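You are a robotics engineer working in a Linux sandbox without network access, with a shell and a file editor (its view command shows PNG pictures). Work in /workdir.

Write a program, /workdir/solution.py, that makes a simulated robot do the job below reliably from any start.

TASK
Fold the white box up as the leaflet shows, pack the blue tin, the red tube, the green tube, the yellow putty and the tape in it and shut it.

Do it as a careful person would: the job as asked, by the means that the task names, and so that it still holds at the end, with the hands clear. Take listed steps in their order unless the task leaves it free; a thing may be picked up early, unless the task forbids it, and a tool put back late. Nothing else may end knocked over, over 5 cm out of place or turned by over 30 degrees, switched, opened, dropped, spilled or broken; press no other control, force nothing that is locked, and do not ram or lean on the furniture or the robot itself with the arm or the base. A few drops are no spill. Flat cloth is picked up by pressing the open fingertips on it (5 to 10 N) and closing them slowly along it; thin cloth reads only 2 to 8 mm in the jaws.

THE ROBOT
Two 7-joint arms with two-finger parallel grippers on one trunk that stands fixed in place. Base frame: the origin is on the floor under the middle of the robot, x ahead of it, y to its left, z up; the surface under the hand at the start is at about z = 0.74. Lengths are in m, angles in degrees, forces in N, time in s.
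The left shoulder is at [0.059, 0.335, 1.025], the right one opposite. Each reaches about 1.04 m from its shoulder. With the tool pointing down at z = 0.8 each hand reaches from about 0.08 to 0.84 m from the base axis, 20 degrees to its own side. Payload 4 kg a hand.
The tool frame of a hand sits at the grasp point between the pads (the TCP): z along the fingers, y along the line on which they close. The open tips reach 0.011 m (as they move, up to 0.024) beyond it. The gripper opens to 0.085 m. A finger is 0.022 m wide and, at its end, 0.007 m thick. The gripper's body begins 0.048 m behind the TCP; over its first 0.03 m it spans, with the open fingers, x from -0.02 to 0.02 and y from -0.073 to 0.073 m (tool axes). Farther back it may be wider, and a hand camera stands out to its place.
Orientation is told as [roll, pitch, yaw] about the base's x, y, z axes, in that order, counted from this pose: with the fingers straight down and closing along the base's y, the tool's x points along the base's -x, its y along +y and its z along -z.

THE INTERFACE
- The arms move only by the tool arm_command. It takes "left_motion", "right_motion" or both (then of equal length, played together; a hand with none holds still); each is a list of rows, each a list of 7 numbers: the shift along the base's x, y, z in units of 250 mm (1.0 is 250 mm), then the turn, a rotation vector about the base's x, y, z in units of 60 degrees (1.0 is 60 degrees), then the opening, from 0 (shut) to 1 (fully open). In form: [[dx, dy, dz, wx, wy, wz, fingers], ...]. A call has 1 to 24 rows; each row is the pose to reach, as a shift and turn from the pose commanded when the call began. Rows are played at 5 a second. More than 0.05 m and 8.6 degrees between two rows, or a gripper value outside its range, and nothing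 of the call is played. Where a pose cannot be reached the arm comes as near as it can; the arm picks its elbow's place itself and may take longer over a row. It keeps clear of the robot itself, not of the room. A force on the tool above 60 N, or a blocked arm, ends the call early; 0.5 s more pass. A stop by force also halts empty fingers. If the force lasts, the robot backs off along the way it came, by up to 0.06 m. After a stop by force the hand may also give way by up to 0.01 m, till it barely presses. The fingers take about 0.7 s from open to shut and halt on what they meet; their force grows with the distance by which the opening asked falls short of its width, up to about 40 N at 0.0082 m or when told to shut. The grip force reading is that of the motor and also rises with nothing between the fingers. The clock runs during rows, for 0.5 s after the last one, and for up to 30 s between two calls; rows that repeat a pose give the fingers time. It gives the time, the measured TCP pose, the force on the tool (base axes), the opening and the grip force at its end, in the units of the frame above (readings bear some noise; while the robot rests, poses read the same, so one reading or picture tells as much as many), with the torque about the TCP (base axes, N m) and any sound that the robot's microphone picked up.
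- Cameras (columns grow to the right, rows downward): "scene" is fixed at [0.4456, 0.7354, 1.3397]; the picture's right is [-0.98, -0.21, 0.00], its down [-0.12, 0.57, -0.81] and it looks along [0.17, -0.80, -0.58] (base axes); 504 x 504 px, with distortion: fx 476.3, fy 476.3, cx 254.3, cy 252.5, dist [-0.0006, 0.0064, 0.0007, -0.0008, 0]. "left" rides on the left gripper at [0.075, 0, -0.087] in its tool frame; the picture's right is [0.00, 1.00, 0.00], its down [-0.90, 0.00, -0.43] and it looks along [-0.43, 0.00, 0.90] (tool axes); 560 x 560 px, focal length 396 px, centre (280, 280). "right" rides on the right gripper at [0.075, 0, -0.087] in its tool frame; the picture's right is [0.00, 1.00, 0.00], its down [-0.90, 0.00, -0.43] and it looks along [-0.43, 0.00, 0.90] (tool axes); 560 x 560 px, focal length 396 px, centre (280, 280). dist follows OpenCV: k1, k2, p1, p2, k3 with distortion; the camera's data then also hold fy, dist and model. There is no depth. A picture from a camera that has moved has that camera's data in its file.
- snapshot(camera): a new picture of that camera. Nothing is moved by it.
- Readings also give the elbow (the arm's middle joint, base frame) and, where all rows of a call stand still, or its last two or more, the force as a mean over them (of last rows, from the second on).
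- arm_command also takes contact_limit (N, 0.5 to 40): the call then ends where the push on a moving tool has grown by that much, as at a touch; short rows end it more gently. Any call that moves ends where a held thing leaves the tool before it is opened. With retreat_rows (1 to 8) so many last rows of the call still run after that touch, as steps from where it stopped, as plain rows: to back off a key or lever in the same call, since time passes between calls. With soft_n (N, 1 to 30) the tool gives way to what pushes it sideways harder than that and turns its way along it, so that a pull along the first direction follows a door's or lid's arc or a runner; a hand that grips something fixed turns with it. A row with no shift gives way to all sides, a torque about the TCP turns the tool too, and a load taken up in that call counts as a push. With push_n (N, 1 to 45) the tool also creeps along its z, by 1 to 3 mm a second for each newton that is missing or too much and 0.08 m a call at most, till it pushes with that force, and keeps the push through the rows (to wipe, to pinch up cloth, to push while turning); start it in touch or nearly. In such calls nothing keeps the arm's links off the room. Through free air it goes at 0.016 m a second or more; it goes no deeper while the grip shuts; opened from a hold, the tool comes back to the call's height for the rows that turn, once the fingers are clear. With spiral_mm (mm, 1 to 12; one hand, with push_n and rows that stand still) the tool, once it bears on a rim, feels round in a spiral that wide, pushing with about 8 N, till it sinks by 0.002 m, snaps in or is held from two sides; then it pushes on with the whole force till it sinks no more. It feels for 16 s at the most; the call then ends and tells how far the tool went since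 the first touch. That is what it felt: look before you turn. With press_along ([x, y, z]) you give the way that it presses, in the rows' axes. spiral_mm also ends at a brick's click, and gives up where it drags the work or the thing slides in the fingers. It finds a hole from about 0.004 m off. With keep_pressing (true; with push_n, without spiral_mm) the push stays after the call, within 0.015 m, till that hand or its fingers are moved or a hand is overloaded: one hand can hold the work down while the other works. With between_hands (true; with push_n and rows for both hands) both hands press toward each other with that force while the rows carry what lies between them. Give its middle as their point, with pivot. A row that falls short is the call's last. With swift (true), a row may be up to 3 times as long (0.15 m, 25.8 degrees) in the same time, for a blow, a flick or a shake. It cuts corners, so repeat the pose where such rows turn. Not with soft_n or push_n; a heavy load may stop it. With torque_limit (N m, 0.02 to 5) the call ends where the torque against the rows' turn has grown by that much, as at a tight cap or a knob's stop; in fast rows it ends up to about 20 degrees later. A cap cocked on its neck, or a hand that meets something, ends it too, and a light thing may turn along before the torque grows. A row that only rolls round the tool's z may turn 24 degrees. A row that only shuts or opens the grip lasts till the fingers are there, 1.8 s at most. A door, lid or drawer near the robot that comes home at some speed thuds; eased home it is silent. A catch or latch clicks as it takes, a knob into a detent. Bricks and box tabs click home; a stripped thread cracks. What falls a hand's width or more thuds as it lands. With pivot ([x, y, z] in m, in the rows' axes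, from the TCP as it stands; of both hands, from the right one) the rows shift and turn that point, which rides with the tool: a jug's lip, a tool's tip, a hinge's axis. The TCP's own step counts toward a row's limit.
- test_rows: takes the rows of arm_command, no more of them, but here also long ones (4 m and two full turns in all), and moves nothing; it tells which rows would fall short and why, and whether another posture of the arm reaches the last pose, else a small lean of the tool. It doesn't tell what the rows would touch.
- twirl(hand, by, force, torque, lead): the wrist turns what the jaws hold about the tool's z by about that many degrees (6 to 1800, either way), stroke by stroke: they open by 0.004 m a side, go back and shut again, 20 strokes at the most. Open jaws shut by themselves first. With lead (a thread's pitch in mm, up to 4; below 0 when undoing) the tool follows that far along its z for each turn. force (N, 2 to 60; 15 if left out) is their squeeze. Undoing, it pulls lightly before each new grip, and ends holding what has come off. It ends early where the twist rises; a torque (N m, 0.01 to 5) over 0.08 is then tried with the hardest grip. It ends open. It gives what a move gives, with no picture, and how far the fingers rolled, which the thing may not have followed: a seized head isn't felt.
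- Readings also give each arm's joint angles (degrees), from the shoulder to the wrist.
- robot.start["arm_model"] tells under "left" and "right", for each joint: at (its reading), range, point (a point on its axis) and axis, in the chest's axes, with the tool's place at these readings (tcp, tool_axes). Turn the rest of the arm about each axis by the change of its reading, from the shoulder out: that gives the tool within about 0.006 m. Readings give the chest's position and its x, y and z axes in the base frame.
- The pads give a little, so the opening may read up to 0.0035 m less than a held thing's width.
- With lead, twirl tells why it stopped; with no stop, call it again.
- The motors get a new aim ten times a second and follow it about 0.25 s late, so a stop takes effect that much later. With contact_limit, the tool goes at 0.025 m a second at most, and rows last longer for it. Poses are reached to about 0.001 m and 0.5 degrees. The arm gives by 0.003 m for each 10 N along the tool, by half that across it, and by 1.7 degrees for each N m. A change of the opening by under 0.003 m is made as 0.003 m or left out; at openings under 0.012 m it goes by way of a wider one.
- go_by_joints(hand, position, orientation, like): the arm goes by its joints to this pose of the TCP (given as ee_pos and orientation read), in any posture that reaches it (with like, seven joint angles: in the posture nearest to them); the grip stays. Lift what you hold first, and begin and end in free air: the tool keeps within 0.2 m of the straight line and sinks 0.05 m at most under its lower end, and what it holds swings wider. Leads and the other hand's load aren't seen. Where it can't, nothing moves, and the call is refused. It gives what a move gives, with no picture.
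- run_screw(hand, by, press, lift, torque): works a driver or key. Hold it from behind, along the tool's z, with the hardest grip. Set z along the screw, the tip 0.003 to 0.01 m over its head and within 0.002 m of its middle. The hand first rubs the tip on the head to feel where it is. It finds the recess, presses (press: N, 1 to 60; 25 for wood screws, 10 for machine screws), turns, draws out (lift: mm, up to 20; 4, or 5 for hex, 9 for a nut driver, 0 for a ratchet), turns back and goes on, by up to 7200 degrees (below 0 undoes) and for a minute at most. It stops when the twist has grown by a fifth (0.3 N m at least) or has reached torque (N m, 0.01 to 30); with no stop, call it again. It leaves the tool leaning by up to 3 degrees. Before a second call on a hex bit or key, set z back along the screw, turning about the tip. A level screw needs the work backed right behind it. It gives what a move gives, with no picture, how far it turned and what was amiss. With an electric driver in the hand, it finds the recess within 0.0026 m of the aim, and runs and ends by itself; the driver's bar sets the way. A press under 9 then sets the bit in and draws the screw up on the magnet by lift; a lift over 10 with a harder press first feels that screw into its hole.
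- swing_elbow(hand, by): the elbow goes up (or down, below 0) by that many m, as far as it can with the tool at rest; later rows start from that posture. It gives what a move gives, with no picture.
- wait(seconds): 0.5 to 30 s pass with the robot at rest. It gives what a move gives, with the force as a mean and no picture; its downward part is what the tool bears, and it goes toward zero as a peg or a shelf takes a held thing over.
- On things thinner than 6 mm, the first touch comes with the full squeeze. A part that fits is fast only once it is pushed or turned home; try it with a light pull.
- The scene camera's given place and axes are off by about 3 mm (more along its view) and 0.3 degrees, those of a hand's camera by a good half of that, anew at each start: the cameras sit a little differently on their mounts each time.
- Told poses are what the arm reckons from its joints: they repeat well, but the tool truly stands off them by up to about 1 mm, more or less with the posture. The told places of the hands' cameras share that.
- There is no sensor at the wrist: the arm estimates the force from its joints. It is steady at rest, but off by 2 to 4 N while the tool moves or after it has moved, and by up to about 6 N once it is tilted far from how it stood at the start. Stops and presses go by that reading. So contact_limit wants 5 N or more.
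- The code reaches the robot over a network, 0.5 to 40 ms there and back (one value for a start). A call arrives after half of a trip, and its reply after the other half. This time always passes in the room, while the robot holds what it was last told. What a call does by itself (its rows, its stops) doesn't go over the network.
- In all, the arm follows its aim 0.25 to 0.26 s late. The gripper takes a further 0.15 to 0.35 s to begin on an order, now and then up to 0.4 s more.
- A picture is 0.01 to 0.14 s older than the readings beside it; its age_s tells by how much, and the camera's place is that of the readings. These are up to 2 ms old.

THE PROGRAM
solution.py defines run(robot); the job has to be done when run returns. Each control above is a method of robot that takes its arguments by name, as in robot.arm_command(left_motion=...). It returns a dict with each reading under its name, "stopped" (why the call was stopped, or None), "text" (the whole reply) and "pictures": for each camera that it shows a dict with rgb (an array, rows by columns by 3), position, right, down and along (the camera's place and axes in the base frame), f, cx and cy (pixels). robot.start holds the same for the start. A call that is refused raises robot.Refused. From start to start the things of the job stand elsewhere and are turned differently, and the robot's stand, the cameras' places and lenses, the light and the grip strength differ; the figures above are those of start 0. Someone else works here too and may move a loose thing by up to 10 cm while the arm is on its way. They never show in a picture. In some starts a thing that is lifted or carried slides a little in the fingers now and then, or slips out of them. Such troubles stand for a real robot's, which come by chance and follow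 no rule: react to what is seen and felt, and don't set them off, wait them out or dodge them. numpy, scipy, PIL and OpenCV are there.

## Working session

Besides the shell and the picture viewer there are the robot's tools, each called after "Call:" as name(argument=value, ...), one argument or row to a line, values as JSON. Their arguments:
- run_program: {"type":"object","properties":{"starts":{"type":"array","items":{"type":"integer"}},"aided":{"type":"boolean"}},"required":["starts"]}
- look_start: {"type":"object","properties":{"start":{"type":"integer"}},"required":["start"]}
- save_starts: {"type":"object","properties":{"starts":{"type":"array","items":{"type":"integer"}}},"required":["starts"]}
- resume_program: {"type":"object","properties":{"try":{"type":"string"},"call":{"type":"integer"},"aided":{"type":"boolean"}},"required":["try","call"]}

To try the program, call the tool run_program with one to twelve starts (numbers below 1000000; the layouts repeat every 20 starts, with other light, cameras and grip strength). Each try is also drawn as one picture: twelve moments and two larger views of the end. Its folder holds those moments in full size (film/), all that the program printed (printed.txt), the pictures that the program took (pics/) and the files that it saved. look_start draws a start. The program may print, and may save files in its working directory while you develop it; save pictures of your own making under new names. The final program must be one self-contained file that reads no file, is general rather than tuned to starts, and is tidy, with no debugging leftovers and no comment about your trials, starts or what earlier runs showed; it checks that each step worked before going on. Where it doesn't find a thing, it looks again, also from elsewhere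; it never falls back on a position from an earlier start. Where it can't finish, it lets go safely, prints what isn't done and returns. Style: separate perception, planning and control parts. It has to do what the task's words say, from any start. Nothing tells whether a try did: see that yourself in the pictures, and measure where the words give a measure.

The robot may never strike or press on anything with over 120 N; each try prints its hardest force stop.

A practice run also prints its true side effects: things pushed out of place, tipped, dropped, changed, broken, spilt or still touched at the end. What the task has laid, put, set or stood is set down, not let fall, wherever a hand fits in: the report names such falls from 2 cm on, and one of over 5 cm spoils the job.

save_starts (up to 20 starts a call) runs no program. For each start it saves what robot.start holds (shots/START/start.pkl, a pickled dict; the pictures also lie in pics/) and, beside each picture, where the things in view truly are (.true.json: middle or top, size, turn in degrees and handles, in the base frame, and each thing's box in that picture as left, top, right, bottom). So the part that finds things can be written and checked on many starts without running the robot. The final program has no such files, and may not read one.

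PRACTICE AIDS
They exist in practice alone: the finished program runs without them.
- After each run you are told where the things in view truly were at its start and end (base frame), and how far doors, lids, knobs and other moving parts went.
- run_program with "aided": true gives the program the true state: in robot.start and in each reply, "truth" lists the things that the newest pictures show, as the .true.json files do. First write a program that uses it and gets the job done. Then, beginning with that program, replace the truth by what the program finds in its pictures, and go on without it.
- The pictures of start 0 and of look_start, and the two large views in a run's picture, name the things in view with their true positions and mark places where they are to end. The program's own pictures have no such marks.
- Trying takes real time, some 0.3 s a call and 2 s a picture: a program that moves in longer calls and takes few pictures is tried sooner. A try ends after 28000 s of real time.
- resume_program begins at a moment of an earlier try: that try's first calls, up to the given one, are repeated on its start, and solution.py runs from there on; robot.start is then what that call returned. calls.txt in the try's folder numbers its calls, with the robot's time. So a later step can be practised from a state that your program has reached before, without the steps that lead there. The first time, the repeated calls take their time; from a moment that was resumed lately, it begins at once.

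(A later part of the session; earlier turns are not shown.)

Call:
run_program(
  starts=[500,501,502,503,504,505,506,507,508,509],
)

```text
start 500: the program ran to its end; ended at 1145 s after 621 calls; force stops 0; side effects: none; picture: runs/083_start500/film.png
truly, at the start (base frame, m): white box middle [0.667, 0.048, 0.741], turned 143.0 degrees; blue tin middle [0.655, 0.324, 0.749], turned -92.0 degrees; white box inside top [0.666, 0.047, 0.742], turned 143.0 degrees; red tube middle [0.53, 0.303, 0.748], turned -18.0 degrees; green tube middle [0.503, -0.265, 0.748], turned -8.0 degrees; yellow putty middle [0.624, -0.333, 0.748], turned -124.0 degrees; tape middle [0.665, -0.253, 0.749], turned 2.0 degrees; white box lid flap middle [0.493, -0.18, 0.741], turned to 0.0 degrees (shut 90.0, open 0.0); white box lid middle [0.548, -0.108, 0.741], turned to 0.0 degrees (shut 90.0, open 0.0); white box left lid wing middle [0.623, -0.168, 0.741], turned to 0.0 degrees (shut 90.0, open 0.0); white box right lid wing middle [0.47, -0.052, 0.741], turned to 0.0 degrees (shut 90.0, open 0.0); white box back wall middle [0.606, -0.032, 0.741], turned to -0.0 degrees (shut 90.0, open 0.0); white box left back ear middle [0.69, -0.095, 0.741], turned to 0.0 degrees (shut 90.0, open 0.0); white box right back ear middle [0.523, 0.033, 0.741], turned to 0.0 degrees (shut 90.0, open 0.0); white box right side middle [0.583, 0.112, 0.741], turned to -0.0 degrees (shut 90.0, open 0.0); white box left side middle [0.751, -0.016, 0.741], turned to -0.0 degrees (shut 90.0, open 0.0)
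truly, at the end (base frame, m): white box middle [0.513, 0.089, 0.741], turned -178.0 degrees; white box inside top [0.513, 0.088, 0.742], turned -178.0 degrees; white box wall top middle [0.511, 0.162, 0.79], turned to 83.6 degrees (shut 90.0, open 0.0); white box lid middle [0.514, 0.083, 0.79], turned to 92.1 degrees (shut 90.0, open 0.0); white box lid flap middle [0.511, 0.155, 0.771], turned to 87.5 degrees (shut 90.0, open 0.0); white box inner wall middle [0.511, 0.159, 0.766], turned to 95.5 degrees (shut 90.0, open 0.0); white box front wall middle [0.511, 0.165, 0.766], turned to 89.4 degrees (shut 90.0, open 0.0); white box back wall middle [0.516, 0.013, 0.766], turned to 87.4 degrees (shut 90.0, open 0.0); white box left back ear middle [0.57, 0.018, 0.765], turned to 89.4 degrees (shut 90.0, open 0.0); white box left front ear middle [0.563, 0.164, 0.766], turned to 89.6 degrees (shut 90.0, open 0.0); white box left lid wing middle [0.591, 0.089, 0.772], turned to 88.3 degrees (shut 90.0, open 0.0); white box right lid wing middle [0.436, 0.084, 0.772], turned to 90.4 degrees (shut 90.0, open 0.0); white box left side middle [0.595, 0.092, 0.766], turned to 89.6 degrees (shut 90.0, open 0.0); white box right side middle [0.432, 0.087, 0.766], turned to 89.1 degrees (shut 90.0, open 0.0); frame thumb nut middle [0.598, 0.43, 0.746], turned -90.0 degrees; frame thumb nut middle [0.652, 0.43, 0.746], turned -90.0 degrees
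truly, parts that move: white box lid flap turns from 90 (shut) to 0 (open) degrees: 0 at the start, 0 to 108.2 on the way, 87.5 at the end; white box lid turns from 90 (shut) to 0 (open) degrees: 0 at the start, -1 to 92.1 on the way, 92.1 at the end; white box left lid wing turns from 90 (shut) to 0 (open) degrees: 0 at the start, 0 to 148 on the way, 88.3 at the end; white box right lid wing turns from 90 (shut) to 0 (open) degrees: 0 at the start, 0 to 151.6 on the way, 90.4 at the end; white box back wall turns from 90 (shut) to 0 (open) degrees: -0 at the start, -1.8 to 90.5 on the way, 87.4 at the end; white box left back ear turns from 90 (shut) to 0 (open) degrees: 0 at the start, -14.1 to 149.3 on the way, 89.4 at the end; white box right back ear turns from 90 (shut) to 0 (open) degrees: 0 at the start, -14.2 to 154.6 on the way, 89.5 at the end; white box right side turns from 90 (shut) to 0 (open) degrees: -0 at the start, -0 to 142.7 on the way, 89.1 at the end
The box is folded, packed and shut.

start 501: the program ran to its end; ended at 1372 s after 755 calls; force stops 0; side effects: none; picture: runs/083_start501/film.png
truly, at the start (base frame, m): white box middle [0.513, 0.052, 0.741], turned -168.0 degrees; blue tin middle [0.683, 0.328, 0.749], turned 40.0 degrees; white box inside top [0.513, 0.05, 0.742], turned -168.0 degrees; red tube middle [0.547, 0.371, 0.748], turned -36.0 degrees; green tube middle [0.505, -0.272, 0.748], turned -3.0 degrees; yellow putty middle [0.683, -0.308, 0.748], turned 63.0 degrees; tape middle [0.753, -0.145, 0.749], turned 70.0 degrees; white box right lid wing middle [0.46, -0.162, 0.741], turned to 0.0 degrees (shut 90.0, open 0.0); white box right back ear middle [0.43, -0.067, 0.741], turned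 to 0.0 degrees (shut 90.0, open 0.0); white box inner wall middle [0.481, 0.202, 0.741], turned to -0.0 degrees (shut 90.0, open 0.0); white box lid middle [0.553, -0.14, 0.741], turned to 0.0 degrees (shut 90.0, open 0.0); white box wall top middle [0.487, 0.176, 0.741], turned to -0.0 degrees (shut 90.0, open 0.0); white box back wall middle [0.533, -0.046, 0.741], turned to -0.0 degrees (shut 90.0, open 0.0); white box front wall middle [0.492, 0.15, 0.741], turned to -0.0 degrees (shut 90.0, open 0.0); white box lid flap middle [0.572, -0.229, 0.741], turned to 0.0 degrees (shut 90.0, open 0.0); white box right side middle [0.409, 0.03, 0.741], turned to -0.0 degrees (shut 90.0, open 0.0)
truly, at the end (base frame, m): white box middle [0.462, 0.087, 0.741], turned -178.0 degrees; white box inside top [0.462, 0.085, 0.742], turned -178.0 degrees; white box wall top middle [0.46, 0.16, 0.79], turned to 83.9 degrees (shut 90.0, open 0.0); white box lid middle [0.462, 0.08, 0.789], turned to 92.8 degrees (shut 90.0, open 0.0); white box lid flap middle [0.46, 0.152, 0.769], turned to 87.0 degrees (shut 90.0, open 0.0); white box inner wall middle [0.46, 0.156, 0.766], turned to 95.2 degrees (shut 90.0, open 0.0); white box front wall middle [0.46, 0.162, 0.766], turned to 89.4 degrees (shut 90.0, open 0.0); white box back wall middle [0.464, 0.01, 0.766], turned to 87.5 degrees (shut 90.0, open 0.0); white box left back ear middle [0.518, 0.015, 0.766], turned to 89.4 degrees (shut 90.0, open 0.0); white box left front ear middle [0.512, 0.161, 0.766], turned to 89.6 degrees (shut 90.0, open 0.0); white box left lid wing middle [0.539, 0.085, 0.771], turned to 90.0 degrees (shut 90.0, open 0.0); white box left side middle [0.543, 0.089, 0.766], turned to 89.4 degrees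 (shut 90.0, open 0.0); white box right lid wing middle [0.385, 0.081, 0.771], turned to 90.3 degrees (shut 90.0, open 0.0); white box right side middle [0.38, 0.085, 0.766], turned to 89.2 degrees (shut 90.0, open 0.0)
truly, parts that move: white box right lid wing turns from 90 (shut) to 0 (open) degrees: 0 at the start, 0 to 152.1 on the way, 90.3 at the end; white box right back ear turns from 90 (shut) to 0 (open) degrees: 0 at the start, -14.6 to 152.6 on the way, 89.4 at the end; white box inner wall turns from 90 (shut) to 0 (open) degrees: -0 at the start, -0 to 123.3 on the way, 95.2 at the end; white box lid turns from 90 (shut) to 0 (open) degrees: 0 at the start, -1 to 92.8 on the way, 92.8 at the end; white box wall top turns from 90 (shut) to 0 (open) degrees: -0 at the start, -3.4 to 88.8 on the way, 83.9 at the end; white box back wall turns from 90 (shut) to 0 (open) degrees: -0 at the start, -2.6 to 90.5 on the way, 87.5 at the end; white box front wall turns from 90 (shut) to 0 (open) degrees: -0 at the start, -1.9 to 90.7 on the way, 89.4 at the end; white box lid flap turns from 90 (shut) to 0 (open) degrees: 0 at the start, 0 to 109.9 on the way, 87 at the end
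The box is folded, packed and shut.

start 502: the program ran to its end; ended at 1187 s after 633 calls; force stops 0; side effects: none; picture: runs/083_start502/film.png
truly, at the start (base frame, m): white box middle [0.392, -0.035, 0.741], turned -1.0 degrees; blue tin middle [0.469, 0.357, 0.749], turned -51.0 degrees; white box inside top [0.392, -0.034, 0.742], turned -1.0 degrees; red tube middle [0.319, 0.32, 0.748], turned 2.0 degrees; green tube middle [0.426, -0.308, 0.748], turned 13.0 degrees; yellow putty middle [0.531, -0.31, 0.748], turned 142.0 degrees; tape middle [0.615, -0.345, 0.749], turned 118.0 degrees; white box right lid wing middle [0.49, 0.163, 0.741], turned to 0.0 degrees (shut 90.0, open 0.0); white box right back ear middle [0.498, 0.063, 0.741], turned to 0.0 degrees (shut 90.0, open 0.0); white box inner wall middle [0.39, -0.189, 0.741], turned to -0.0 degrees (shut 90.0, open 0.0); white box lid middle [0.394, 0.16, 0.741], turned to 0.0 degrees (shut 90.0, open 0.0); white box right front ear middle [0.496, -0.138, 0.741], turned to -0.0 degrees (shut 90.0, open 0.0); white box wall top middle [0.39, -0.162, 0.741], turned to -0.0 degrees (shut 90.0, open 0.0); white box lid flap middle [0.395, 0.252, 0.741], turned to 0.0 degrees (shut 90.0, open 0.0); white box front wall middle [0.391, -0.135, 0.741], turned to -0.0 degrees (shut 90.0, open 0.0); white box back wall middle [0.393, 0.065, 0.741], turned to -0.0 degrees (shut 90.0, open 0.0)
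truly, at the end (base frame, m): white box middle [0.379, -0.086, 0.741], turned 0.0 degrees; white box inside top [0.379, -0.085, 0.742], turned 0.0 degrees; white box wall top middle [0.379, -0.159, 0.79], turned to 86.8 degrees (shut 90.0, open 0.0); white box lid middle [0.379, -0.08, 0.79], turned to 92.6 degrees (shut 90.0, open 0.0); white box lid flap middle [0.379, -0.152, 0.77], turned to 87.1 degrees (shut 90.0, open 0.0); white box front wall middle [0.379, -0.162, 0.766], turned to 89.4 degrees (shut 90.0, open 0.0); white box inner wall middle [0.379, -0.156, 0.766], turned to 92.4 degrees (shut 90.0, open 0.0); white box back wall middle [0.379, -0.009, 0.766], turned to 87.5 degrees (shut 90.0, open 0.0); white box right back ear middle [0.434, -0.013, 0.765], turned to 89.4 degrees (shut 90.0, open 0.0); white box right front ear middle [0.431, -0.159, 0.765], turned to 89.6 degrees (shut 90.0, open 0.0); white box right lid wing middle [0.457, -0.083, 0.771], turned to 89.6 degrees (shut 90.0, open 0.0); white box left lid wing middle [0.302, -0.083, 0.771], turned to 91.3 degrees (shut 90.0, open 0.0); white box right side middle [0.46, -0.086, 0.766], turned to 90.1 degrees (shut 90.0, open 0.0); white box left side middle [0.298, -0.086, 0.766], turned to 89.2 degrees (shut 90.0, open 0.0); easel upright middle [0.427, -0.465, 0.748], turned -90.0 degrees; easel upright middle [0.427, -0.517, 0.748], turned -90.0 degrees
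truly, parts that move: white box right lid wing turns from 90 (shut) to 0 (open) degrees: 0 at the start, 0 to 150.2 on the way, 89.6 at the end; white box right back ear turns from 90 (shut) to 0 (open) degrees: 0 at the start, -18.3 to 151.3 on the way, 89.4 at the end; white box inner wall turns from 90 (shut) to 0 (open) degrees: -0 at the start, -0 to 123.2 on the way, 92.4 at the end; white box lid turns from 90 (shut) to 0 (open) degrees: 0 at the start, -1.1 to 92.6 on the way, 92.6 at the end; white box right front ear turns from 90 (shut) to 0 (open) degrees: -0 at the start, -18.3 to 142 on the way, 89.6 at the end; white box wall top turns from 90 (shut) to 0 (open) degrees: -0 at the start, -3.3 to 92 on the way, 86.8 at the end; white box lid flap turns from 90 (shut) to 0 (open) degrees: 0 at the start, 0 to 107.5 on the way, 87.1 at the end; white box front wall turns from 90 (shut) to 0 (open) degrees: -0 at the start, -1.9 to 90.7 on the way, 89.4 at the end
The box is folded, packed and shut.

start 503: the program ran to its end; ended at 1352 s after 725 calls; force stops 0; side effects: none; picture: runs/083_start503/film.png
truly, at the start (base frame, m): white box middle [0.568, -0.062, 0.741], turned -171.0 degrees; blue tin middle [0.694, 0.313, 0.749], turned 65.0 degrees; white box inside top [0.569, -0.064, 0.742], turned -171.0 degrees; red tube middle [0.543, 0.262, 0.748], turned 30.0 degrees; green tube middle [0.522, -0.397, 0.748], turned 6.0 degrees; yellow putty middle [0.756, -0.193, 0.748], turned 161.0 degrees; tape middle [0.736, -0.429, 0.749], turned -87.0 degrees; white box inner wall middle [0.544, 0.09, 0.741], turned to -0.0 degrees (shut 90.0, open 0.0); white box wall top middle [0.548, 0.063, 0.741], turned to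 -0.0 degrees (shut 90.0, open 0.0); white box front wall middle [0.552, 0.037, 0.741], turned to -0.0 degrees (shut 90.0, open 0.0); white box lid flap middle [0.614, -0.345, 0.741], turned to 0.0 degrees (shut 90.0, open 0.0); white box right front ear middle [0.448, 0.022, 0.741], turned to -0.0 degrees (shut 90.0, open 0.0); easel upright middle [0.577, -0.515, 0.748], turned -90.0 degrees; white box left front ear middle [0.656, 0.055, 0.741], turned to -0.0 degrees (shut 90.0, open 0.0); white box right lid wing middle [0.506, -0.274, 0.741], turned to 0.0 degrees (shut 90.0, open 0.0); white box lid middle [0.6, -0.255, 0.741], turned to 0.0 degrees (shut 90.0, open 0.0)
truly, at the end (base frame, m): white box middle [0.513, 0.088, 0.741], turned -178.0 degrees; white box inside top [0.513, 0.087, 0.742], turned -178.0 degrees; white box wall top middle [0.511, 0.161, 0.79], turned to 86.0 degrees (shut 90.0, open 0.0); white box lid middle [0.513, 0.082, 0.79], turned to 92.1 degrees (shut 90.0, open 0.0); white box lid flap middle [0.511, 0.154, 0.77], turned to 87.6 degrees (shut 90.0, open 0.0); white box inner wall middle [0.511, 0.158, 0.766], turned to 93.1 degrees (shut 90.0, open 0.0); white box front wall middle [0.51, 0.164, 0.766], turned to 89.4 degrees (shut 90.0, open 0.0); white box back wall middle [0.515, 0.012, 0.766], turned to 87.8 degrees (shut 90.0, open 0.0); white box left back ear middle [0.57, 0.017, 0.766], turned to 89.4 degrees (shut 90.0, open 0.0); white box left front ear middle [0.563, 0.163, 0.766], turned to 89.6 degrees (shut 90.0, open 0.0); white box left lid wing middle [0.591, 0.088, 0.771], turned to 87.9 degrees (shut 90.0, open 0.0); white box right lid wing middle [0.436, 0.083, 0.771], turned to 90.7 degrees (shut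 90.0, open 0.0); white box left side middle [0.594, 0.091, 0.766], turned to 89.2 degrees (shut 90.0, open 0.0); white box right side middle [0.431, 0.086, 0.766], turned to 89.1 degrees (shut 90.0, open 0.0); frame thumb nut middle [0.598, 0.43, 0.746], turned -90.0 degrees; frame thumb nut middle [0.652, 0.43, 0.746], turned -90.0 degrees
truly, parts that move: white box inner wall turns from 90 (shut) to 0 (open) degrees: -0 at the start, -0 to 122.5 on the way, 93.1 at the end; white box wall top turns from 90 (shut) to 0 (open) degrees: -0 at the start, -3.1 to 90 on the way, 86 at the end; white box front wall turns from 90 (shut) to 0 (open) degrees: -0 at the start, -1.8 to 91 on the way, 89.4 at the end; white box lid flap turns from 90 (shut) to 0 (open) degrees: 0 at the start, 0 to 105.1 on the way, 87.6 at the end; white box right front ear turns from 90 (shut) to 0 (open) degrees: -0 at the start, -14.2 to 142.9 on the way, 89.6 at the end; white box left front ear turns from 90 (shut) to 0 (open) degrees: -0 at the start, -13.3 to 139.9 on the way, 89.6 at the end; white box right lid wing turns from 90 (shut) to 0 (open) degrees: 0 at the start, 0 to 151.8 on the way, 90.7 at the end; white box lid turns from 90 (shut) to 0 (open) degrees: 0 at the start, -0.9 to 92.1 on the way, 92.1 at the end
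The box is folded, packed and shut.

start 504: the program ran to its end; ended at 1246 s after 686 calls; force stops 0; side effects: none; picture: runs/083_start504/film.png
truly, at the start (base frame, m): white box middle [0.531, 0.071, 0.741], turned 169.0 degrees; blue tin middle [0.753, 0.139, 0.749], turned -157.0 degrees; white box inside top [0.531, 0.07, 0.742], turned 169.0 degrees; red tube middle [0.448, 0.313, 0.748], turned 6.0 degrees; green tube middle [0.562, -0.258, 0.748], turned -32.0 degrees; yellow putty middle [0.765, 0.005, 0.748], turned -6.0 degrees; tape middle [0.663, -0.24, 0.749], turned -50.0 degrees; white box front wall middle [0.551, 0.169, 0.741], turned to -0.0 degrees (shut 90.0, open 0.0); white box wall top middle [0.556, 0.196, 0.741], turned to -0.0 degrees (shut 90.0, open 0.0); white box lid flap middle [0.475, -0.21, 0.741], turned to -0.0 degrees (shut 90.0, open 0.0); white box inner wall middle [0.561, 0.222, 0.741], turned to -0.0 degrees (shut 90.0, open 0.0); white box right front ear middle [0.448, 0.192, 0.741], turned to -0.0 degrees (shut 90.0, open 0.0); white box lid middle [0.493, -0.12, 0.741], turned to -0.0 degrees (shut 90.0, open 0.0); white box left lid wing middle [0.587, -0.142, 0.741], turned to 0.0 degrees (shut 90.0, open 0.0); white box right side middle [0.428, 0.092, 0.741], turned to -0.0 degrees (shut 90.0, open 0.0); white box left front ear middle [0.655, 0.151, 0.741], turned to -0.0 degrees (shut 90.0, open 0.0)
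truly, at the end (base frame, m): white box middle [0.46, 0.086, 0.741], turned -180.0 degrees; white box inside top [0.46, 0.084, 0.742], turned -180.0 degrees; white box wall top middle [0.459, 0.159, 0.79], turned to 85.1 degrees (shut 90.0, open 0.0); white box lid middle [0.46, 0.079, 0.789], turned to 93.3 degrees (shut 90.0, open 0.0); white box lid flap middle [0.459, 0.151, 0.768], turned to 86.4 degrees (shut 90.0, open 0.0); white box inner wall middle [0.459, 0.155, 0.766], turned to 94.1 degrees (shut 90.0, open 0.0); white box front wall middle [0.459, 0.162, 0.766], turned to 89.4 degrees (shut 90.0, open 0.0); white box back wall middle [0.46, 0.009, 0.766], turned to 87.5 degrees (shut 90.0, open 0.0); white box left back ear middle [0.515, 0.013, 0.766], turned to 89.4 degrees (shut 90.0, open 0.0); white box left front ear middle [0.512, 0.159, 0.766], turned to 89.6 degrees (shut 90.0, open 0.0); white box left lid wing middle [0.537, 0.083, 0.77], turned to 89.1 degrees (shut 90.0, open 0.0); white box left side middle [0.541, 0.086, 0.766], turned to 89.3 degrees (shut 90.0, open 0.0); white box right lid wing middle [0.383, 0.082, 0.77], turned to 90.5 degrees (shut 90.0, open 0.0); white box right side middle [0.378, 0.085, 0.766], turned to 89.3 degrees (shut 90.0, open 0.0)
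truly, parts that move: white box front wall turns from 90 (shut) to 0 (open) degrees: -0 at the start, -1.8 to 90.7 on the way, 89.4 at the end; white box wall top turns from 90 (shut) to 0 (open) degrees: -0 at the start, -3.3 to 90 on the way, 85.1 at the end; white box lid flap turns from 90 (shut) to 0 (open) degrees: -0 at the start, -0 to 107.9 on the way, 86.4 at the end; white box inner wall turns from 90 (shut) to 0 (open) degrees: -0 at the start, -0 to 122.4 on the way, 94.1 at the end; white box right front ear turns from 90 (shut) to 0 (open) degrees: -0 at the start, -16.5 to 143.9 on the way, 89.6 at the end; white box lid turns from 90 (shut) to 0 (open) degrees: -0 at the start, -0.9 to 93.3 on the way, 93.3 at the end; white box left lid wing turns from 90 (shut) to 0 (open) degrees: 0 at the start, 0 to 149.4 on the way, 89.1 at the end; white box right side turns from 90 (shut) to 0 (open) degrees: -0 at the start, -0 to 143.2 on the way, 89.3 at the end
The box is folded, packed and shut.

start 505: the program ran to its end; ended at 1199 s after 644 calls; force stops 0; side effects: none; picture: runs/083_start505/film.png
truly, at the start (base frame, m): white box middle [0.448, 0.22, 0.741], turned 152.0 degrees; blue tin middle [0.51, 0.501, 0.749], turned -8.0 degrees; white box inside top [0.448, 0.219, 0.742], turned 152.0 degrees; red tube middle [0.368, 0.442, 0.748], turned -17.0 degrees; green tube middle [0.475, -0.214, 0.748], turned 30.0 degrees; yellow putty middle [0.458, -0.099, 0.748], turned -54.0 degrees; tape middle [0.71, -0.189, 0.749], turned 7.0 degrees; white box left lid wing middle [0.44, 0.0, 0.741], turned to 0.0 degrees (shut 90.0, open 0.0); white box inner wall middle [0.52, 0.356, 0.741], turned to -0.0 degrees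 (shut 90.0, open 0.0); white box wall top middle [0.508, 0.332, 0.741], turned to -0.0 degrees (shut 90.0, open 0.0); white box front wall middle [0.495, 0.308, 0.741], turned to -0.0 degrees (shut 90.0, open 0.0); white box right front ear middle [0.403, 0.36, 0.741], turned to -0.0 degrees (shut 90.0, open 0.0); white box lid flap middle [0.314, -0.033, 0.741], turned to 0.0 degrees (shut 90.0, open 0.0); white box left front ear middle [0.589, 0.261, 0.741], turned to -0.0 degrees (shut 90.0, open 0.0); white box lid middle [0.357, 0.047, 0.741], turned to -0.0 degrees (shut 90.0, open 0.0); white box left back ear middle [0.495, 0.083, 0.741], turned to 0.0 degrees (shut 90.0, open 0.0)
truly, at the end (base frame, m): white box middle [0.409, 0.087, 0.741], turned -179.0 degrees; white box inside top [0.409, 0.086, 0.742], turned -179.0 degrees; white box wall top middle [0.407, 0.16, 0.79], turned to 83.7 degrees (shut 90.0, open 0.0); white box lid middle [0.409, 0.081, 0.79], turned to 92.6 degrees (shut 90.0, open 0.0); white box lid flap middle [0.407, 0.153, 0.77], turned to 87.1 degrees (shut 90.0, open 0.0); white box inner wall middle [0.407, 0.157, 0.766], turned to 95.4 degrees (shut 90.0, open 0.0); white box front wall middle [0.407, 0.163, 0.766], turned to 89.4 degrees (shut 90.0, open 0.0); white box back wall middle [0.41, 0.01, 0.766], turned to 87.5 degrees (shut 90.0, open 0.0); white box left back ear middle [0.465, 0.015, 0.766], turned to 89.4 degrees (shut 90.0, open 0.0); white box left front ear middle [0.459, 0.161, 0.766], turned to 89.6 degrees (shut 90.0, open 0.0); white box left lid wing middle [0.486, 0.086, 0.771], turned to 88.8 degrees (shut 90.0, open 0.0); white box right lid wing middle [0.331, 0.082, 0.771], turned to 89.5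 degrees (shut 90.0, open 0.0); white box left side middle [0.49, 0.089, 0.766], turned to 89.5 degrees (shut 90.0, open 0.0); white box right side middle [0.327, 0.085, 0.766], turned to 89.2 degrees (shut 90.0, open 0.0); box leaflet middle [0.752, 0.209, 0.873], turned -98.0 degrees
truly, parts that move: white box left lid wing turns from 90 (shut) to 0 (open) degrees: 0 at the start, 0 to 148.8 on the way, 88.8 at the end; white box inner wall turns from 90 (shut) to 0 (open) degrees: -0 at the start, -0 to 132 on the way, 95.4 at the end; white box wall top turns from 90 (shut) to 0 (open) degrees: -0 at the start, -3.1 to 88.6 on the way, 83.7 at the end; white box front wall turns from 90 (shut) to 0 (open) degrees: -0 at the start, -1.8 to 93.3 on the way, 89.4 at the end; white box right front ear turns from 90 (shut) to 0 (open) degrees: -0 at the start, -13.7 to 143.9 on the way, 89.6 at the end; white box lid flap turns from 90 (shut) to 0 (open) degrees: 0 at the start, 0 to 106.2 on the way, 87.1 at the end; white box left front ear turns from 90 (shut) to 0 (open) degrees: -0 at the start, -17.4 to 140.4 on the way, 89.6 at the end; white box lid turns from 90 (shut) to 0 (open) degrees: -0 at the start, -1.2 to 92.6 on the way, 92.6 at the end
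The box is folded, packed and shut.

start 506: the program ran to its end; ended at 1096 s after 584 calls; force stops 0; side effects: none; picture: runs/083_start506/film.png
truly, at the start (base frame, m): white box middle [0.415, 0.098, 0.741], turned -170.0 degrees; blue tin middle [0.665, 0.039, 0.749], turned -12.0 degrees; white box inside top [0.415, 0.097, 0.742], turned -170.0 degrees; red tube middle [0.377, 0.305, 0.748], turned -10.0 degrees; green tube middle [0.412, -0.294, 0.748], turned 7.0 degrees; yellow putty middle [0.747, -0.279, 0.748], turned -171.0 degrees; tape middle [0.633, -0.128, 0.749], turned -149.0 degrees; white box left side middle [0.519, 0.117, 0.741], turned to -0.0 degrees (shut 90.0, open 0.0); white box left front ear middle [0.501, 0.217, 0.741], turned to -0.0 degrees (shut 90.0, open 0.0); easel upright middle [0.477, -0.415, 0.748], turned -90.0 degrees; white box lid flap middle [0.465, -0.184, 0.741], turned to 0.0 degrees (shut 90.0, open 0.0); white box left back ear middle [0.536, 0.019, 0.741], turned to 0.0 degrees (shut 90.0, open 0.0); white box front wall middle [0.398, 0.197, 0.741], turned to -0.0 degrees (shut 90.0, open 0.0); white box wall top middle [0.393, 0.223, 0.741], turned to -0.0 degrees (shut 90.0, open 0.0); white box inner wall middle [0.388, 0.25, 0.741], turned to -0.0 degrees (shut 90.0, open 0.0); easel upright middle [0.477, -0.467, 0.748], turned -90.0 degrees
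truly, at the end (base frame, m): white box middle [0.411, 0.088, 0.741], turned -178.0 degrees; white box inside top [0.411, 0.086, 0.742], turned -178.0 degrees; white box wall top middle [0.409, 0.161, 0.79], turned to 88.8 degrees (shut 90.0, open 0.0); white box lid middle [0.411, 0.081, 0.789], turned to 92.7 degrees (shut 90.0, open 0.0); white box lid flap middle [0.409, 0.153, 0.769], turned to 87.0 degrees (shut 90.0, open 0.0); white box front wall middle [0.409, 0.164, 0.766], turned to 89.4 degrees (shut 90.0, open 0.0); white box back wall middle [0.413, 0.011, 0.766], turned to 87.5 degrees (shut 90.0, open 0.0); white box inner wall middle [0.409, 0.157, 0.766], turned to 90.4 degrees (shut 90.0, open 0.0); white box left back ear middle [0.467, 0.016, 0.765], turned to 89.4 degrees (shut 90.0, open 0.0); white box left front ear middle [0.461, 0.162, 0.765], turned to 89.6 degrees (shut 90.0, open 0.0); white box left lid wing middle [0.488, 0.087, 0.771], turned to 89.3 degrees (shut 90.0, open 0.0); white box left side middle [0.492, 0.09, 0.766], turned to 89.9 degrees (shut 90.0, open 0.0); white box right lid wing middle [0.334, 0.082, 0.771], turned to 91.3 degrees (shut 90.0, open 0.0); white box right side middle [0.329, 0.085, 0.766], turned to 89.2 degrees (shut 90.0, open 0.0)
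truly, parts that move: white box left side turns from 90 (shut) to 0 (open) degrees: -0 at the start, -0 to 142.6 on the way, 89.9 at the end; white box left front ear turns from 90 (shut) to 0 (open) degrees: -0 at the start, -14.1 to 140.4 on the way, 89.6 at the end; white box lid flap turns from 90 (shut) to 0 (open) degrees: 0 at the start, 0 to 109 on the way, 87 at the end; white box left back ear turns from 90 (shut) to 0 (open) degrees: 0 at the start, -14.1 to 151.1 on the way, 89.4 at the end; white box front wall turns from 90 (shut) to 0 (open) degrees: -0 at the start, -1.8 to 91 on the way, 89.4 at the end; white box wall top turns from 90 (shut) to 0 (open) degrees: -0 at the start, -3.3 to 92.6 on the way, 88.8 at the end; white box inner wall turns from 90 (shut) to 0 (open) degrees: -0 at the start, -0 to 122.3 on the way, 90.4 at the end; white box left lid wing turns from 90 (shut) to 0 (open) degrees: 0 at the start, 0 to 149.8 on the way, 89.3 at the end
The box is folded, packed and shut.

start 507: the program ran to its end; ended at 1340 s after 759 calls; force stops 0; side effects: none; picture: runs/083_start507/film.png
truly, at the start (base frame, m): white box middle [0.566, 0.066, 0.741], turned 173.0 degrees; blue tin middle [0.626, 0.359, 0.749], turned -180.0 degrees; white box inside top [0.566, 0.064, 0.742], turned 173.0 degrees; red tube middle [0.497, 0.27, 0.748], turned 5.0 degrees; green tube middle [0.512, -0.267, 0.748], turned -4.0 degrees; yellow putty middle [0.51, -0.349, 0.748], turned 46.0 degrees; tape middle [0.772, -0.143, 0.749], turned 73.0 degrees; white box right lid wing middle [0.448, -0.121, 0.741], turned to 0.0 degrees (shut 90.0, open 0.0); white box right front ear middle [0.473, 0.179, 0.741], turned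 to -0.0 degrees (shut 90.0, open 0.0); white box lid middle [0.544, -0.128, 0.741], turned to 0.0 degrees (shut 90.0, open 0.0); white box lid flap middle [0.533, -0.219, 0.741], turned to 0.0 degrees (shut 90.0, open 0.0); white box inner wall middle [0.583, 0.219, 0.741], turned to -0.0 degrees (shut 90.0, open 0.0); white box right back ear middle [0.45, -0.021, 0.741], turned to 0.0 degrees (shut 90.0, open 0.0); white box wall top middle [0.58, 0.192, 0.741], turned to -0.0 degrees (shut 90.0, open 0.0); white box front wall middle [0.577, 0.165, 0.741], turned to -0.0 degrees (shut 90.0, open 0.0); white box back wall middle [0.554, -0.033, 0.741], turned to -0.0 degrees (shut 90.0, open 0.0)
truly, at the end (base frame, m): white box middle [0.513, 0.086, 0.741], turned -179.0 degrees; white box inside top [0.513, 0.085, 0.742], turned -179.0 degrees; white box wall top middle [0.512, 0.159, 0.79], turned to 84.5 degrees (shut 90.0, open 0.0); white box lid middle [0.513, 0.08, 0.79], turned to 92.1 degrees (shut 90.0, open 0.0); white box lid flap middle [0.512, 0.152, 0.77], turned to 87.7 degrees (shut 90.0, open 0.0); white box inner wall middle [0.512, 0.156, 0.766], turned to 94.6 degrees (shut 90.0, open 0.0); white box front wall middle [0.512, 0.162, 0.766], turned to 89.4 degrees (shut 90.0, open 0.0); white box back wall middle [0.515, 0.01, 0.766], turned to 87.9 degrees (shut 90.0, open 0.0); white box left back ear middle [0.569, 0.014, 0.765], turned to 89.5 degrees (shut 90.0, open 0.0); white box left front ear middle [0.564, 0.16, 0.766], turned to 89.6 degrees (shut 90.0, open 0.0); white box left lid wing middle [0.591, 0.085, 0.771], turned to 89.2 degrees (shut 90.0, open 0.0); white box right lid wing middle [0.436, 0.082, 0.771], turned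 to 91.2 degrees (shut 90.0, open 0.0); white box left side middle [0.595, 0.087, 0.766], turned to 89.6 degrees (shut 90.0, open 0.0); white box right side middle [0.432, 0.085, 0.766], turned to 89.1 degrees (shut 90.0, open 0.0); frame thumb nut middle [0.598, 0.43, 0.746], turned -90.0 degrees; frame thumb nut middle [0.652, 0.43, 0.746], turned -90.0 degrees
truly, parts that move: white box right lid wing turns from 90 (shut) to 0 (open) degrees: 0 at the start, 0 to 153.1 on the way, 91.2 at the end; white box right front ear turns from 90 (shut) to 0 (open) degrees: -0 at the start, -12.1 to 142.5 on the way, 89.6 at the end; white box lid turns from 90 (shut) to 0 (open) degrees: 0 at the start, -1 to 92.1 on the way, 92.1 at the end; white box lid flap turns from 90 (shut) to 0 (open) degrees: 0 at the start, 0 to 107.6 on the way, 87.7 at the end; white box inner wall turns from 90 (shut) to 0 (open) degrees: -0 at the start, -0 to 122.3 on the way, 94.6 at the end; white box right back ear turns from 90 (shut) to 0 (open) degrees: 0 at the start, -12.1 to 154.3 on the way, 89.4 at the end; white box wall top turns from 90 (shut) to 0 (open) degrees: -0 at the start, -2.6 to 88.9 on the way, 84.5 at the end; white box front wall turns from 90 (shut) to 0 (open) degrees: -0 at the start, -1.8 to 90.7 on the way, 89.4 at the end
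The box is folded, packed and shut.

start 508: the program ran to its end; ended at 1205 s after 659 calls; force stops 0; side effects: none; picture: runs/083_start508/film.png
truly, at the start (base frame, m): white box middle [0.557, 0.173, 0.741], turned 159.0 degrees; blue tin middle [0.632, 0.479, 0.749], turned -177.0 degrees; white box inside top [0.557, 0.171, 0.742], turned 159.0 degrees; red tube middle [0.482, 0.393, 0.748], turned -7.0 degrees; green tube middle [0.486, -0.141, 0.748], turned -12.0 degrees; yellow putty middle [0.675, -0.058, 0.748], turned -104.0 degrees; tape middle [0.606, -0.209, 0.749], turned -114.0 degrees; white box left lid wing middle [0.575, -0.047, 0.741], turned to 0.0 degrees (shut 90.0, open 0.0); white box lid flap middle [0.454, -0.095, 0.741], turned to 0.0 degrees (shut 90.0, open 0.0); white box lid middle [0.487, -0.01, 0.741], turned to -0.0 degrees (shut 90.0, open 0.0); white box right front ear middle [0.495, 0.306, 0.741], turned to -0.0 degrees (shut 90.0, open 0.0); white box inner wall middle [0.612, 0.316, 0.741], turned to -0.0 degrees (shut 90.0, open 0.0); white box left back ear middle [0.62, 0.042, 0.741], turned to 0.0 degrees (shut 90.0, open 0.0); frame thumb nut middle [0.598, 0.58, 0.746], turned -90.0 degrees; white box wall top middle [0.603, 0.291, 0.741], turned to -0.0 degrees (shut 90.0, open 0.0); white box back wall middle [0.521, 0.079, 0.741], turned to -0.0 degrees (shut 90.0, open 0.0)
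truly, at the end (base frame, m): white box middle [0.511, 0.088, 0.741], turned -179.0 degrees; white box inside top [0.512, 0.087, 0.742], turned -179.0 degrees; white box wall top middle [0.51, 0.161, 0.79], turned to 86.1 degrees (shut 90.0, open 0.0); white box lid middle [0.512, 0.082, 0.788], turned to 93.6 degrees (shut 90.0, open 0.0); white box lid flap middle [0.51, 0.154, 0.767], turned to 86.1 degrees (shut 90.0, open 0.0); white box inner wall middle [0.51, 0.158, 0.766], turned to 93.1 degrees (shut 90.0, open 0.0); white box front wall middle [0.51, 0.164, 0.766], turned to 89.4 degrees (shut 90.0, open 0.0); white box back wall middle [0.513, 0.012, 0.766], turned to 87.5 degrees (shut 90.0, open 0.0); white box left back ear middle [0.568, 0.017, 0.765], turned to 89.4 degrees (shut 90.0, open 0.0); white box left front ear middle [0.562, 0.162, 0.766], turned to 89.6 degrees (shut 90.0, open 0.0); white box left lid wing middle [0.589, 0.087, 0.77], turned to 89.1 degrees (shut 90.0, open 0.0); white box left side middle [0.593, 0.09, 0.766], turned to 89.7 degrees (shut 90.0, open 0.0); white box right lid wing middle [0.435, 0.083, 0.769], turned to 90.5 degrees (shut 90.0, open 0.0); white box right side middle [0.43, 0.087, 0.766], turned to 89.3 degrees (shut 90.0, open 0.0); box leaflet middle [0.914, 0.141, 0.873], turned -89.0 degrees; easel upright middle [0.577, -0.365, 0.748], turned -90.0 degrees
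truly, parts that move: white box left lid wing turns from 90 (shut) to 0 (open) degrees: 0 at the start, 0 to 149.5 on the way, 89.1 at the end; white box lid flap turns from 90 (shut) to 0 (open) degrees: 0 at the start, 0 to 112.2 on the way, 86.1 at the end; white box lid turns from 90 (shut) to 0 (open) degrees: -0 at the start, -0.7 to 93.6 on the way, 93.6 at the end; white box right front ear turns from 90 (shut) to 0 (open) degrees: -0 at the start, -12.6 to 145.4 on the way, 89.6 at the end; white box inner wall turns from 90 (shut) to 0 (open) degrees: -0 at the start, -0 to 123.8 on the way, 93.1 at the end; white box left back ear turns from 90 (shut) to 0 (open) degrees: 0 at the start, -17.5 to 151.5 on the way, 89.4 at the end; white box wall top turns from 90 (shut) to 0 (open) degrees: -0 at the start, -3.3 to 89.9 on the way, 86.1 at the end; white box back wall turns from 90 (shut) to 0 (open) degrees: -0 at the start, -2.1 to 90.5 on the way, 87.5 at the end
The box is folded, packed and shut.

start 509: the program ran to its end; ended at 1137 s after 614 calls; force stops 0; side effects: none; picture: runs/083_start509/film.png
truly, at the start (base frame, m): white box middle [0.435, 0.039, 0.741], turned -179.0 degrees; blue tin middle [0.528, 0.34, 0.749], turned 142.0 degrees; white box inside top [0.435, 0.037, 0.742], turned -179.0 degrees; red tube middle [0.368, 0.287, 0.748], turned 13.0 degrees; green tube middle [0.438, -0.324, 0.748], turned 13.0 degrees; yellow putty middle [0.602, -0.138, 0.748], turned 39.0 degrees; tape middle [0.603, -0.275, 0.749], turned 104.0 degrees; white box lid flap middle [0.441, -0.248, 0.741], turned to 0.0 degrees (shut 90.0, open 0.0); white box left lid wing middle [0.535, -0.158, 0.741], turned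 to 0.0 degrees (shut 90.0, open 0.0); white box lid middle [0.439, -0.157, 0.741], turned to 0.0 degrees (shut 90.0, open 0.0); white box left front ear middle [0.539, 0.143, 0.741], turned to -0.0 degrees (shut 90.0, open 0.0); white box inner wall middle [0.432, 0.193, 0.741], turned to -0.0 degrees (shut 90.0, open 0.0); white box wall top middle [0.433, 0.166, 0.741], turned to -0.0 degrees (shut 90.0, open 0.0); white box front wall middle [0.433, 0.139, 0.741], turned to -0.0 degrees (shut 90.0, open 0.0); white box right lid wing middle [0.343, -0.162, 0.741], turned to 0.0 degrees (shut 90.0, open 0.0); white box back wall middle [0.437, -0.061, 0.741], turned to -0.0 degrees (shut 90.0, open 0.0)
truly, at the end (base frame, m): white box middle [0.382, 0.087, 0.741], turned -179.0 degrees; white box inside top [0.382, 0.086, 0.742], turned -179.0 degrees; white box wall top middle [0.38, 0.16, 0.79], turned to 85.6 degrees (shut 90.0, open 0.0); white box lid middle [0.382, 0.081, 0.79], turned to 92.3 degrees (shut 90.0, open 0.0); white box lid flap middle [0.38, 0.153, 0.77], turned to 87.4 degrees (shut 90.0, open 0.0); white box inner wall middle [0.38, 0.157, 0.766], turned to 93.6 degrees (shut 90.0, open 0.0); white box front wall middle [0.38, 0.163, 0.766], turned to 89.4 degrees (shut 90.0, open 0.0); white box back wall middle [0.384, 0.011, 0.766], turned to 87.4 degrees (shut 90.0, open 0.0); white box left back ear middle [0.439, 0.016, 0.766], turned to 89.4 degrees (shut 90.0, open 0.0); white box left front ear middle [0.432, 0.162, 0.766], turned to 89.6 degrees (shut 90.0, open 0.0); white box left lid wing middle [0.46, 0.086, 0.771], turned to 87.8 degrees (shut 90.0, open 0.0); white box right lid wing middle [0.305, 0.082, 0.771], turned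 to 90.1 degrees (shut 90.0, open 0.0); white box left side middle [0.464, 0.089, 0.766], turned to 89.4 degrees (shut 90.0, open 0.0); white box right side middle [0.301, 0.085, 0.766], turned to 89.1 degrees (shut 90.0, open 0.0); box leaflet middle [0.769, 0.048, 0.873], turned -93.0 degrees
truly, parts that move: white box lid flap turns from 90 (shut) to 0 (open) degrees: 0 at the start, 0 to 106.3 on the way, 87.4 at the end; white box left lid wing turns from 90 (shut) to 0 (open) degrees: 0 at the start, 0 to 147.1 on the way, 87.8 at the end; white box lid turns from 90 (shut) to 0 (open) degrees: 0 at the start, -0.8 to 92.3 on the way, 92.3 at the end; white box left front ear turns from 90 (shut) to 0 (open) degrees: -0 at the start, -17.8 to 142.8 on the way, 89.6 at the end; white box inner wall turns from 90 (shut) to 0 (open) degrees: -0 at the start, -0 to 123.5 on the way, 93.6 at the end; white box wall top turns from 90 (shut) to 0 (open) degrees: -0 at the start, -2.9 to 90.5 on the way, 85.6 at the end; white box front wall turns from 90 (shut) to 0 (open) degrees: -0 at the start, -1.7 to 91.2 on the way, 89.4 at the end; white box right lid wing turns from 90 (shut) to 0 (open) degrees: 0 at the start, 0 to 151.7 on the way, 90.1 at the end
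The box is folded, packed and shut.
```

```bash
cd /workdir && cp solution.py tmp/final_083.py && rm -rf tmp/src_083 && cp -r src tmp/src_083 && python3 tmp/fin.py 083; python3 tmp/ev2.py 083; cat tmp/fin.py; cat tmp/ev2.py
```

```text
500 call 492 calls since picture 8 a1.2 a1.7 a1.8 a1.4 a2.3 a1.3 a1.6 a1.1
501 call 475 calls since picture 8 a1.6 a1.7 a1.7 a1.4 a1.7 a1.3 a1.6 a1.1
501 call 558 calls since picture 9 a1.3 a1.7 a1.7 a1.2 a1.8 a1.5 a1.2 a1.3 a2.3
501 call 588 calls since picture 7 a1.2 a1.7 a1.7 a1.5 a1.2 a1.7 a1.5
501 call 630 calls since picture 9 a1.2 a1.7 a1.8 a1.1 a2.0 a1.5 a1.1 a1.4 a2.3
502 call 467 calls since picture 8 a0.8 s0.8 a1.4 a1.8 a1.1 a1.1 a1.7 a1.6
503 call 578 calls since picture 8 a5.4 a3.4 a1.8 a1.8 a1.5 a1.1 a1.8 a1.6
504 call 574 calls since picture 9 a1.2 a1.7 a1.8 a1.1 a1.8 a1.5 a1.3 a1.7 a1.8
507 call 44 calls since picture 9 a1.2 a1.7 a1.5 a1.1 a1.4 a1.5 a1.3 a1.5 a1.1
507 call 543 calls since picture 9 a1.4 a1.7 a1.7 a1.2 a1.5 a2.2 a1.5 a1.6 a1.0
507 call 665 calls since picture 9 a1.2 a1.7 a1.7 a1.2 a0.8 a1.7 a1.3 a1.3 a1.5
import glob, sys, cv2, numpy as np
ims=[]
for d in sorted(glob.glob('runs/%s*'%sys.argv[1])):
    fs=sorted(glob.glob(d+'/pics/*.png'),key=lambda f:int(f.split('/')[-1].split('_')[0]))
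    im=cv2.imread(fs[-3]).astype(np.float32)[20:400,90:470]
    im=np.clip(im*(170/np.percentile(im,75)),0,255).astype(np.uint8); im=cv2.resize(im,(350,350))
    cv2.putText(im,d[-3:],(5,25),0,.8,(0,0,255),2); ims.append(im)
ims+=[ims[0]*0]*(-len(ims)%4)
cv2.imwrite('tmp/m.png',np.vstack([np.hstack(ims[i:i+4]) for i in range(0,len(ims),4)]))
"""Montage round every recovery of a run: the last picture before it and the ones after it."""
import glob, sys, cv2, numpy as np
rows=[]
for d in sorted(glob.glob('runs/%s*'%sys.argv[1])):
    L=[l.split() for l in open(d+'/calls.txt')]
    fs=[f for f in sorted(glob.glob(d+'/pics/*.png'),key=lambda f:int(f.split('/')[-1].split('_')[0])) if not f.split('/')[-1].startswith('000')]
    js=[i for i,l in enumerate(L) if l[3]=='go_by_joints'][4::2]
    for i in js:
        k=sum(l[3]=='snapshot' for l in L[:i]); last=max(j for j in range(i) if L[j][3]=='snapshot')
        print(d[-3:],'call',i+1,'calls since picture',i-last-1,' '.join('%s%.1f'%(L[j][3][0],float(L[j][1])-float(L[j-1][1])) for j in range(last+1,i))[-120:])
        ims=[]
        for j in (k-1,k,k+1,k+2,k+4,k+5):
            j=min(j,len(fs)-1)
            im=cv2.imread(fs[j]).astype(np.float32); im=cv2.resize(np.clip(im*(170/np.percentile(im,75)),0,255).astype(np.uint8),(240,240))
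            cv2.putText(im,'%s %s'%(d[-3:],fs[j].split('/')[-1][:-4]),(5,20),0,.55,(0,0,255),2); ims.append(im)
        rows.append(np.hstack(ims))
if rows: cv2.imwrite('tmp/m2.png',np.vstack(rows))
```

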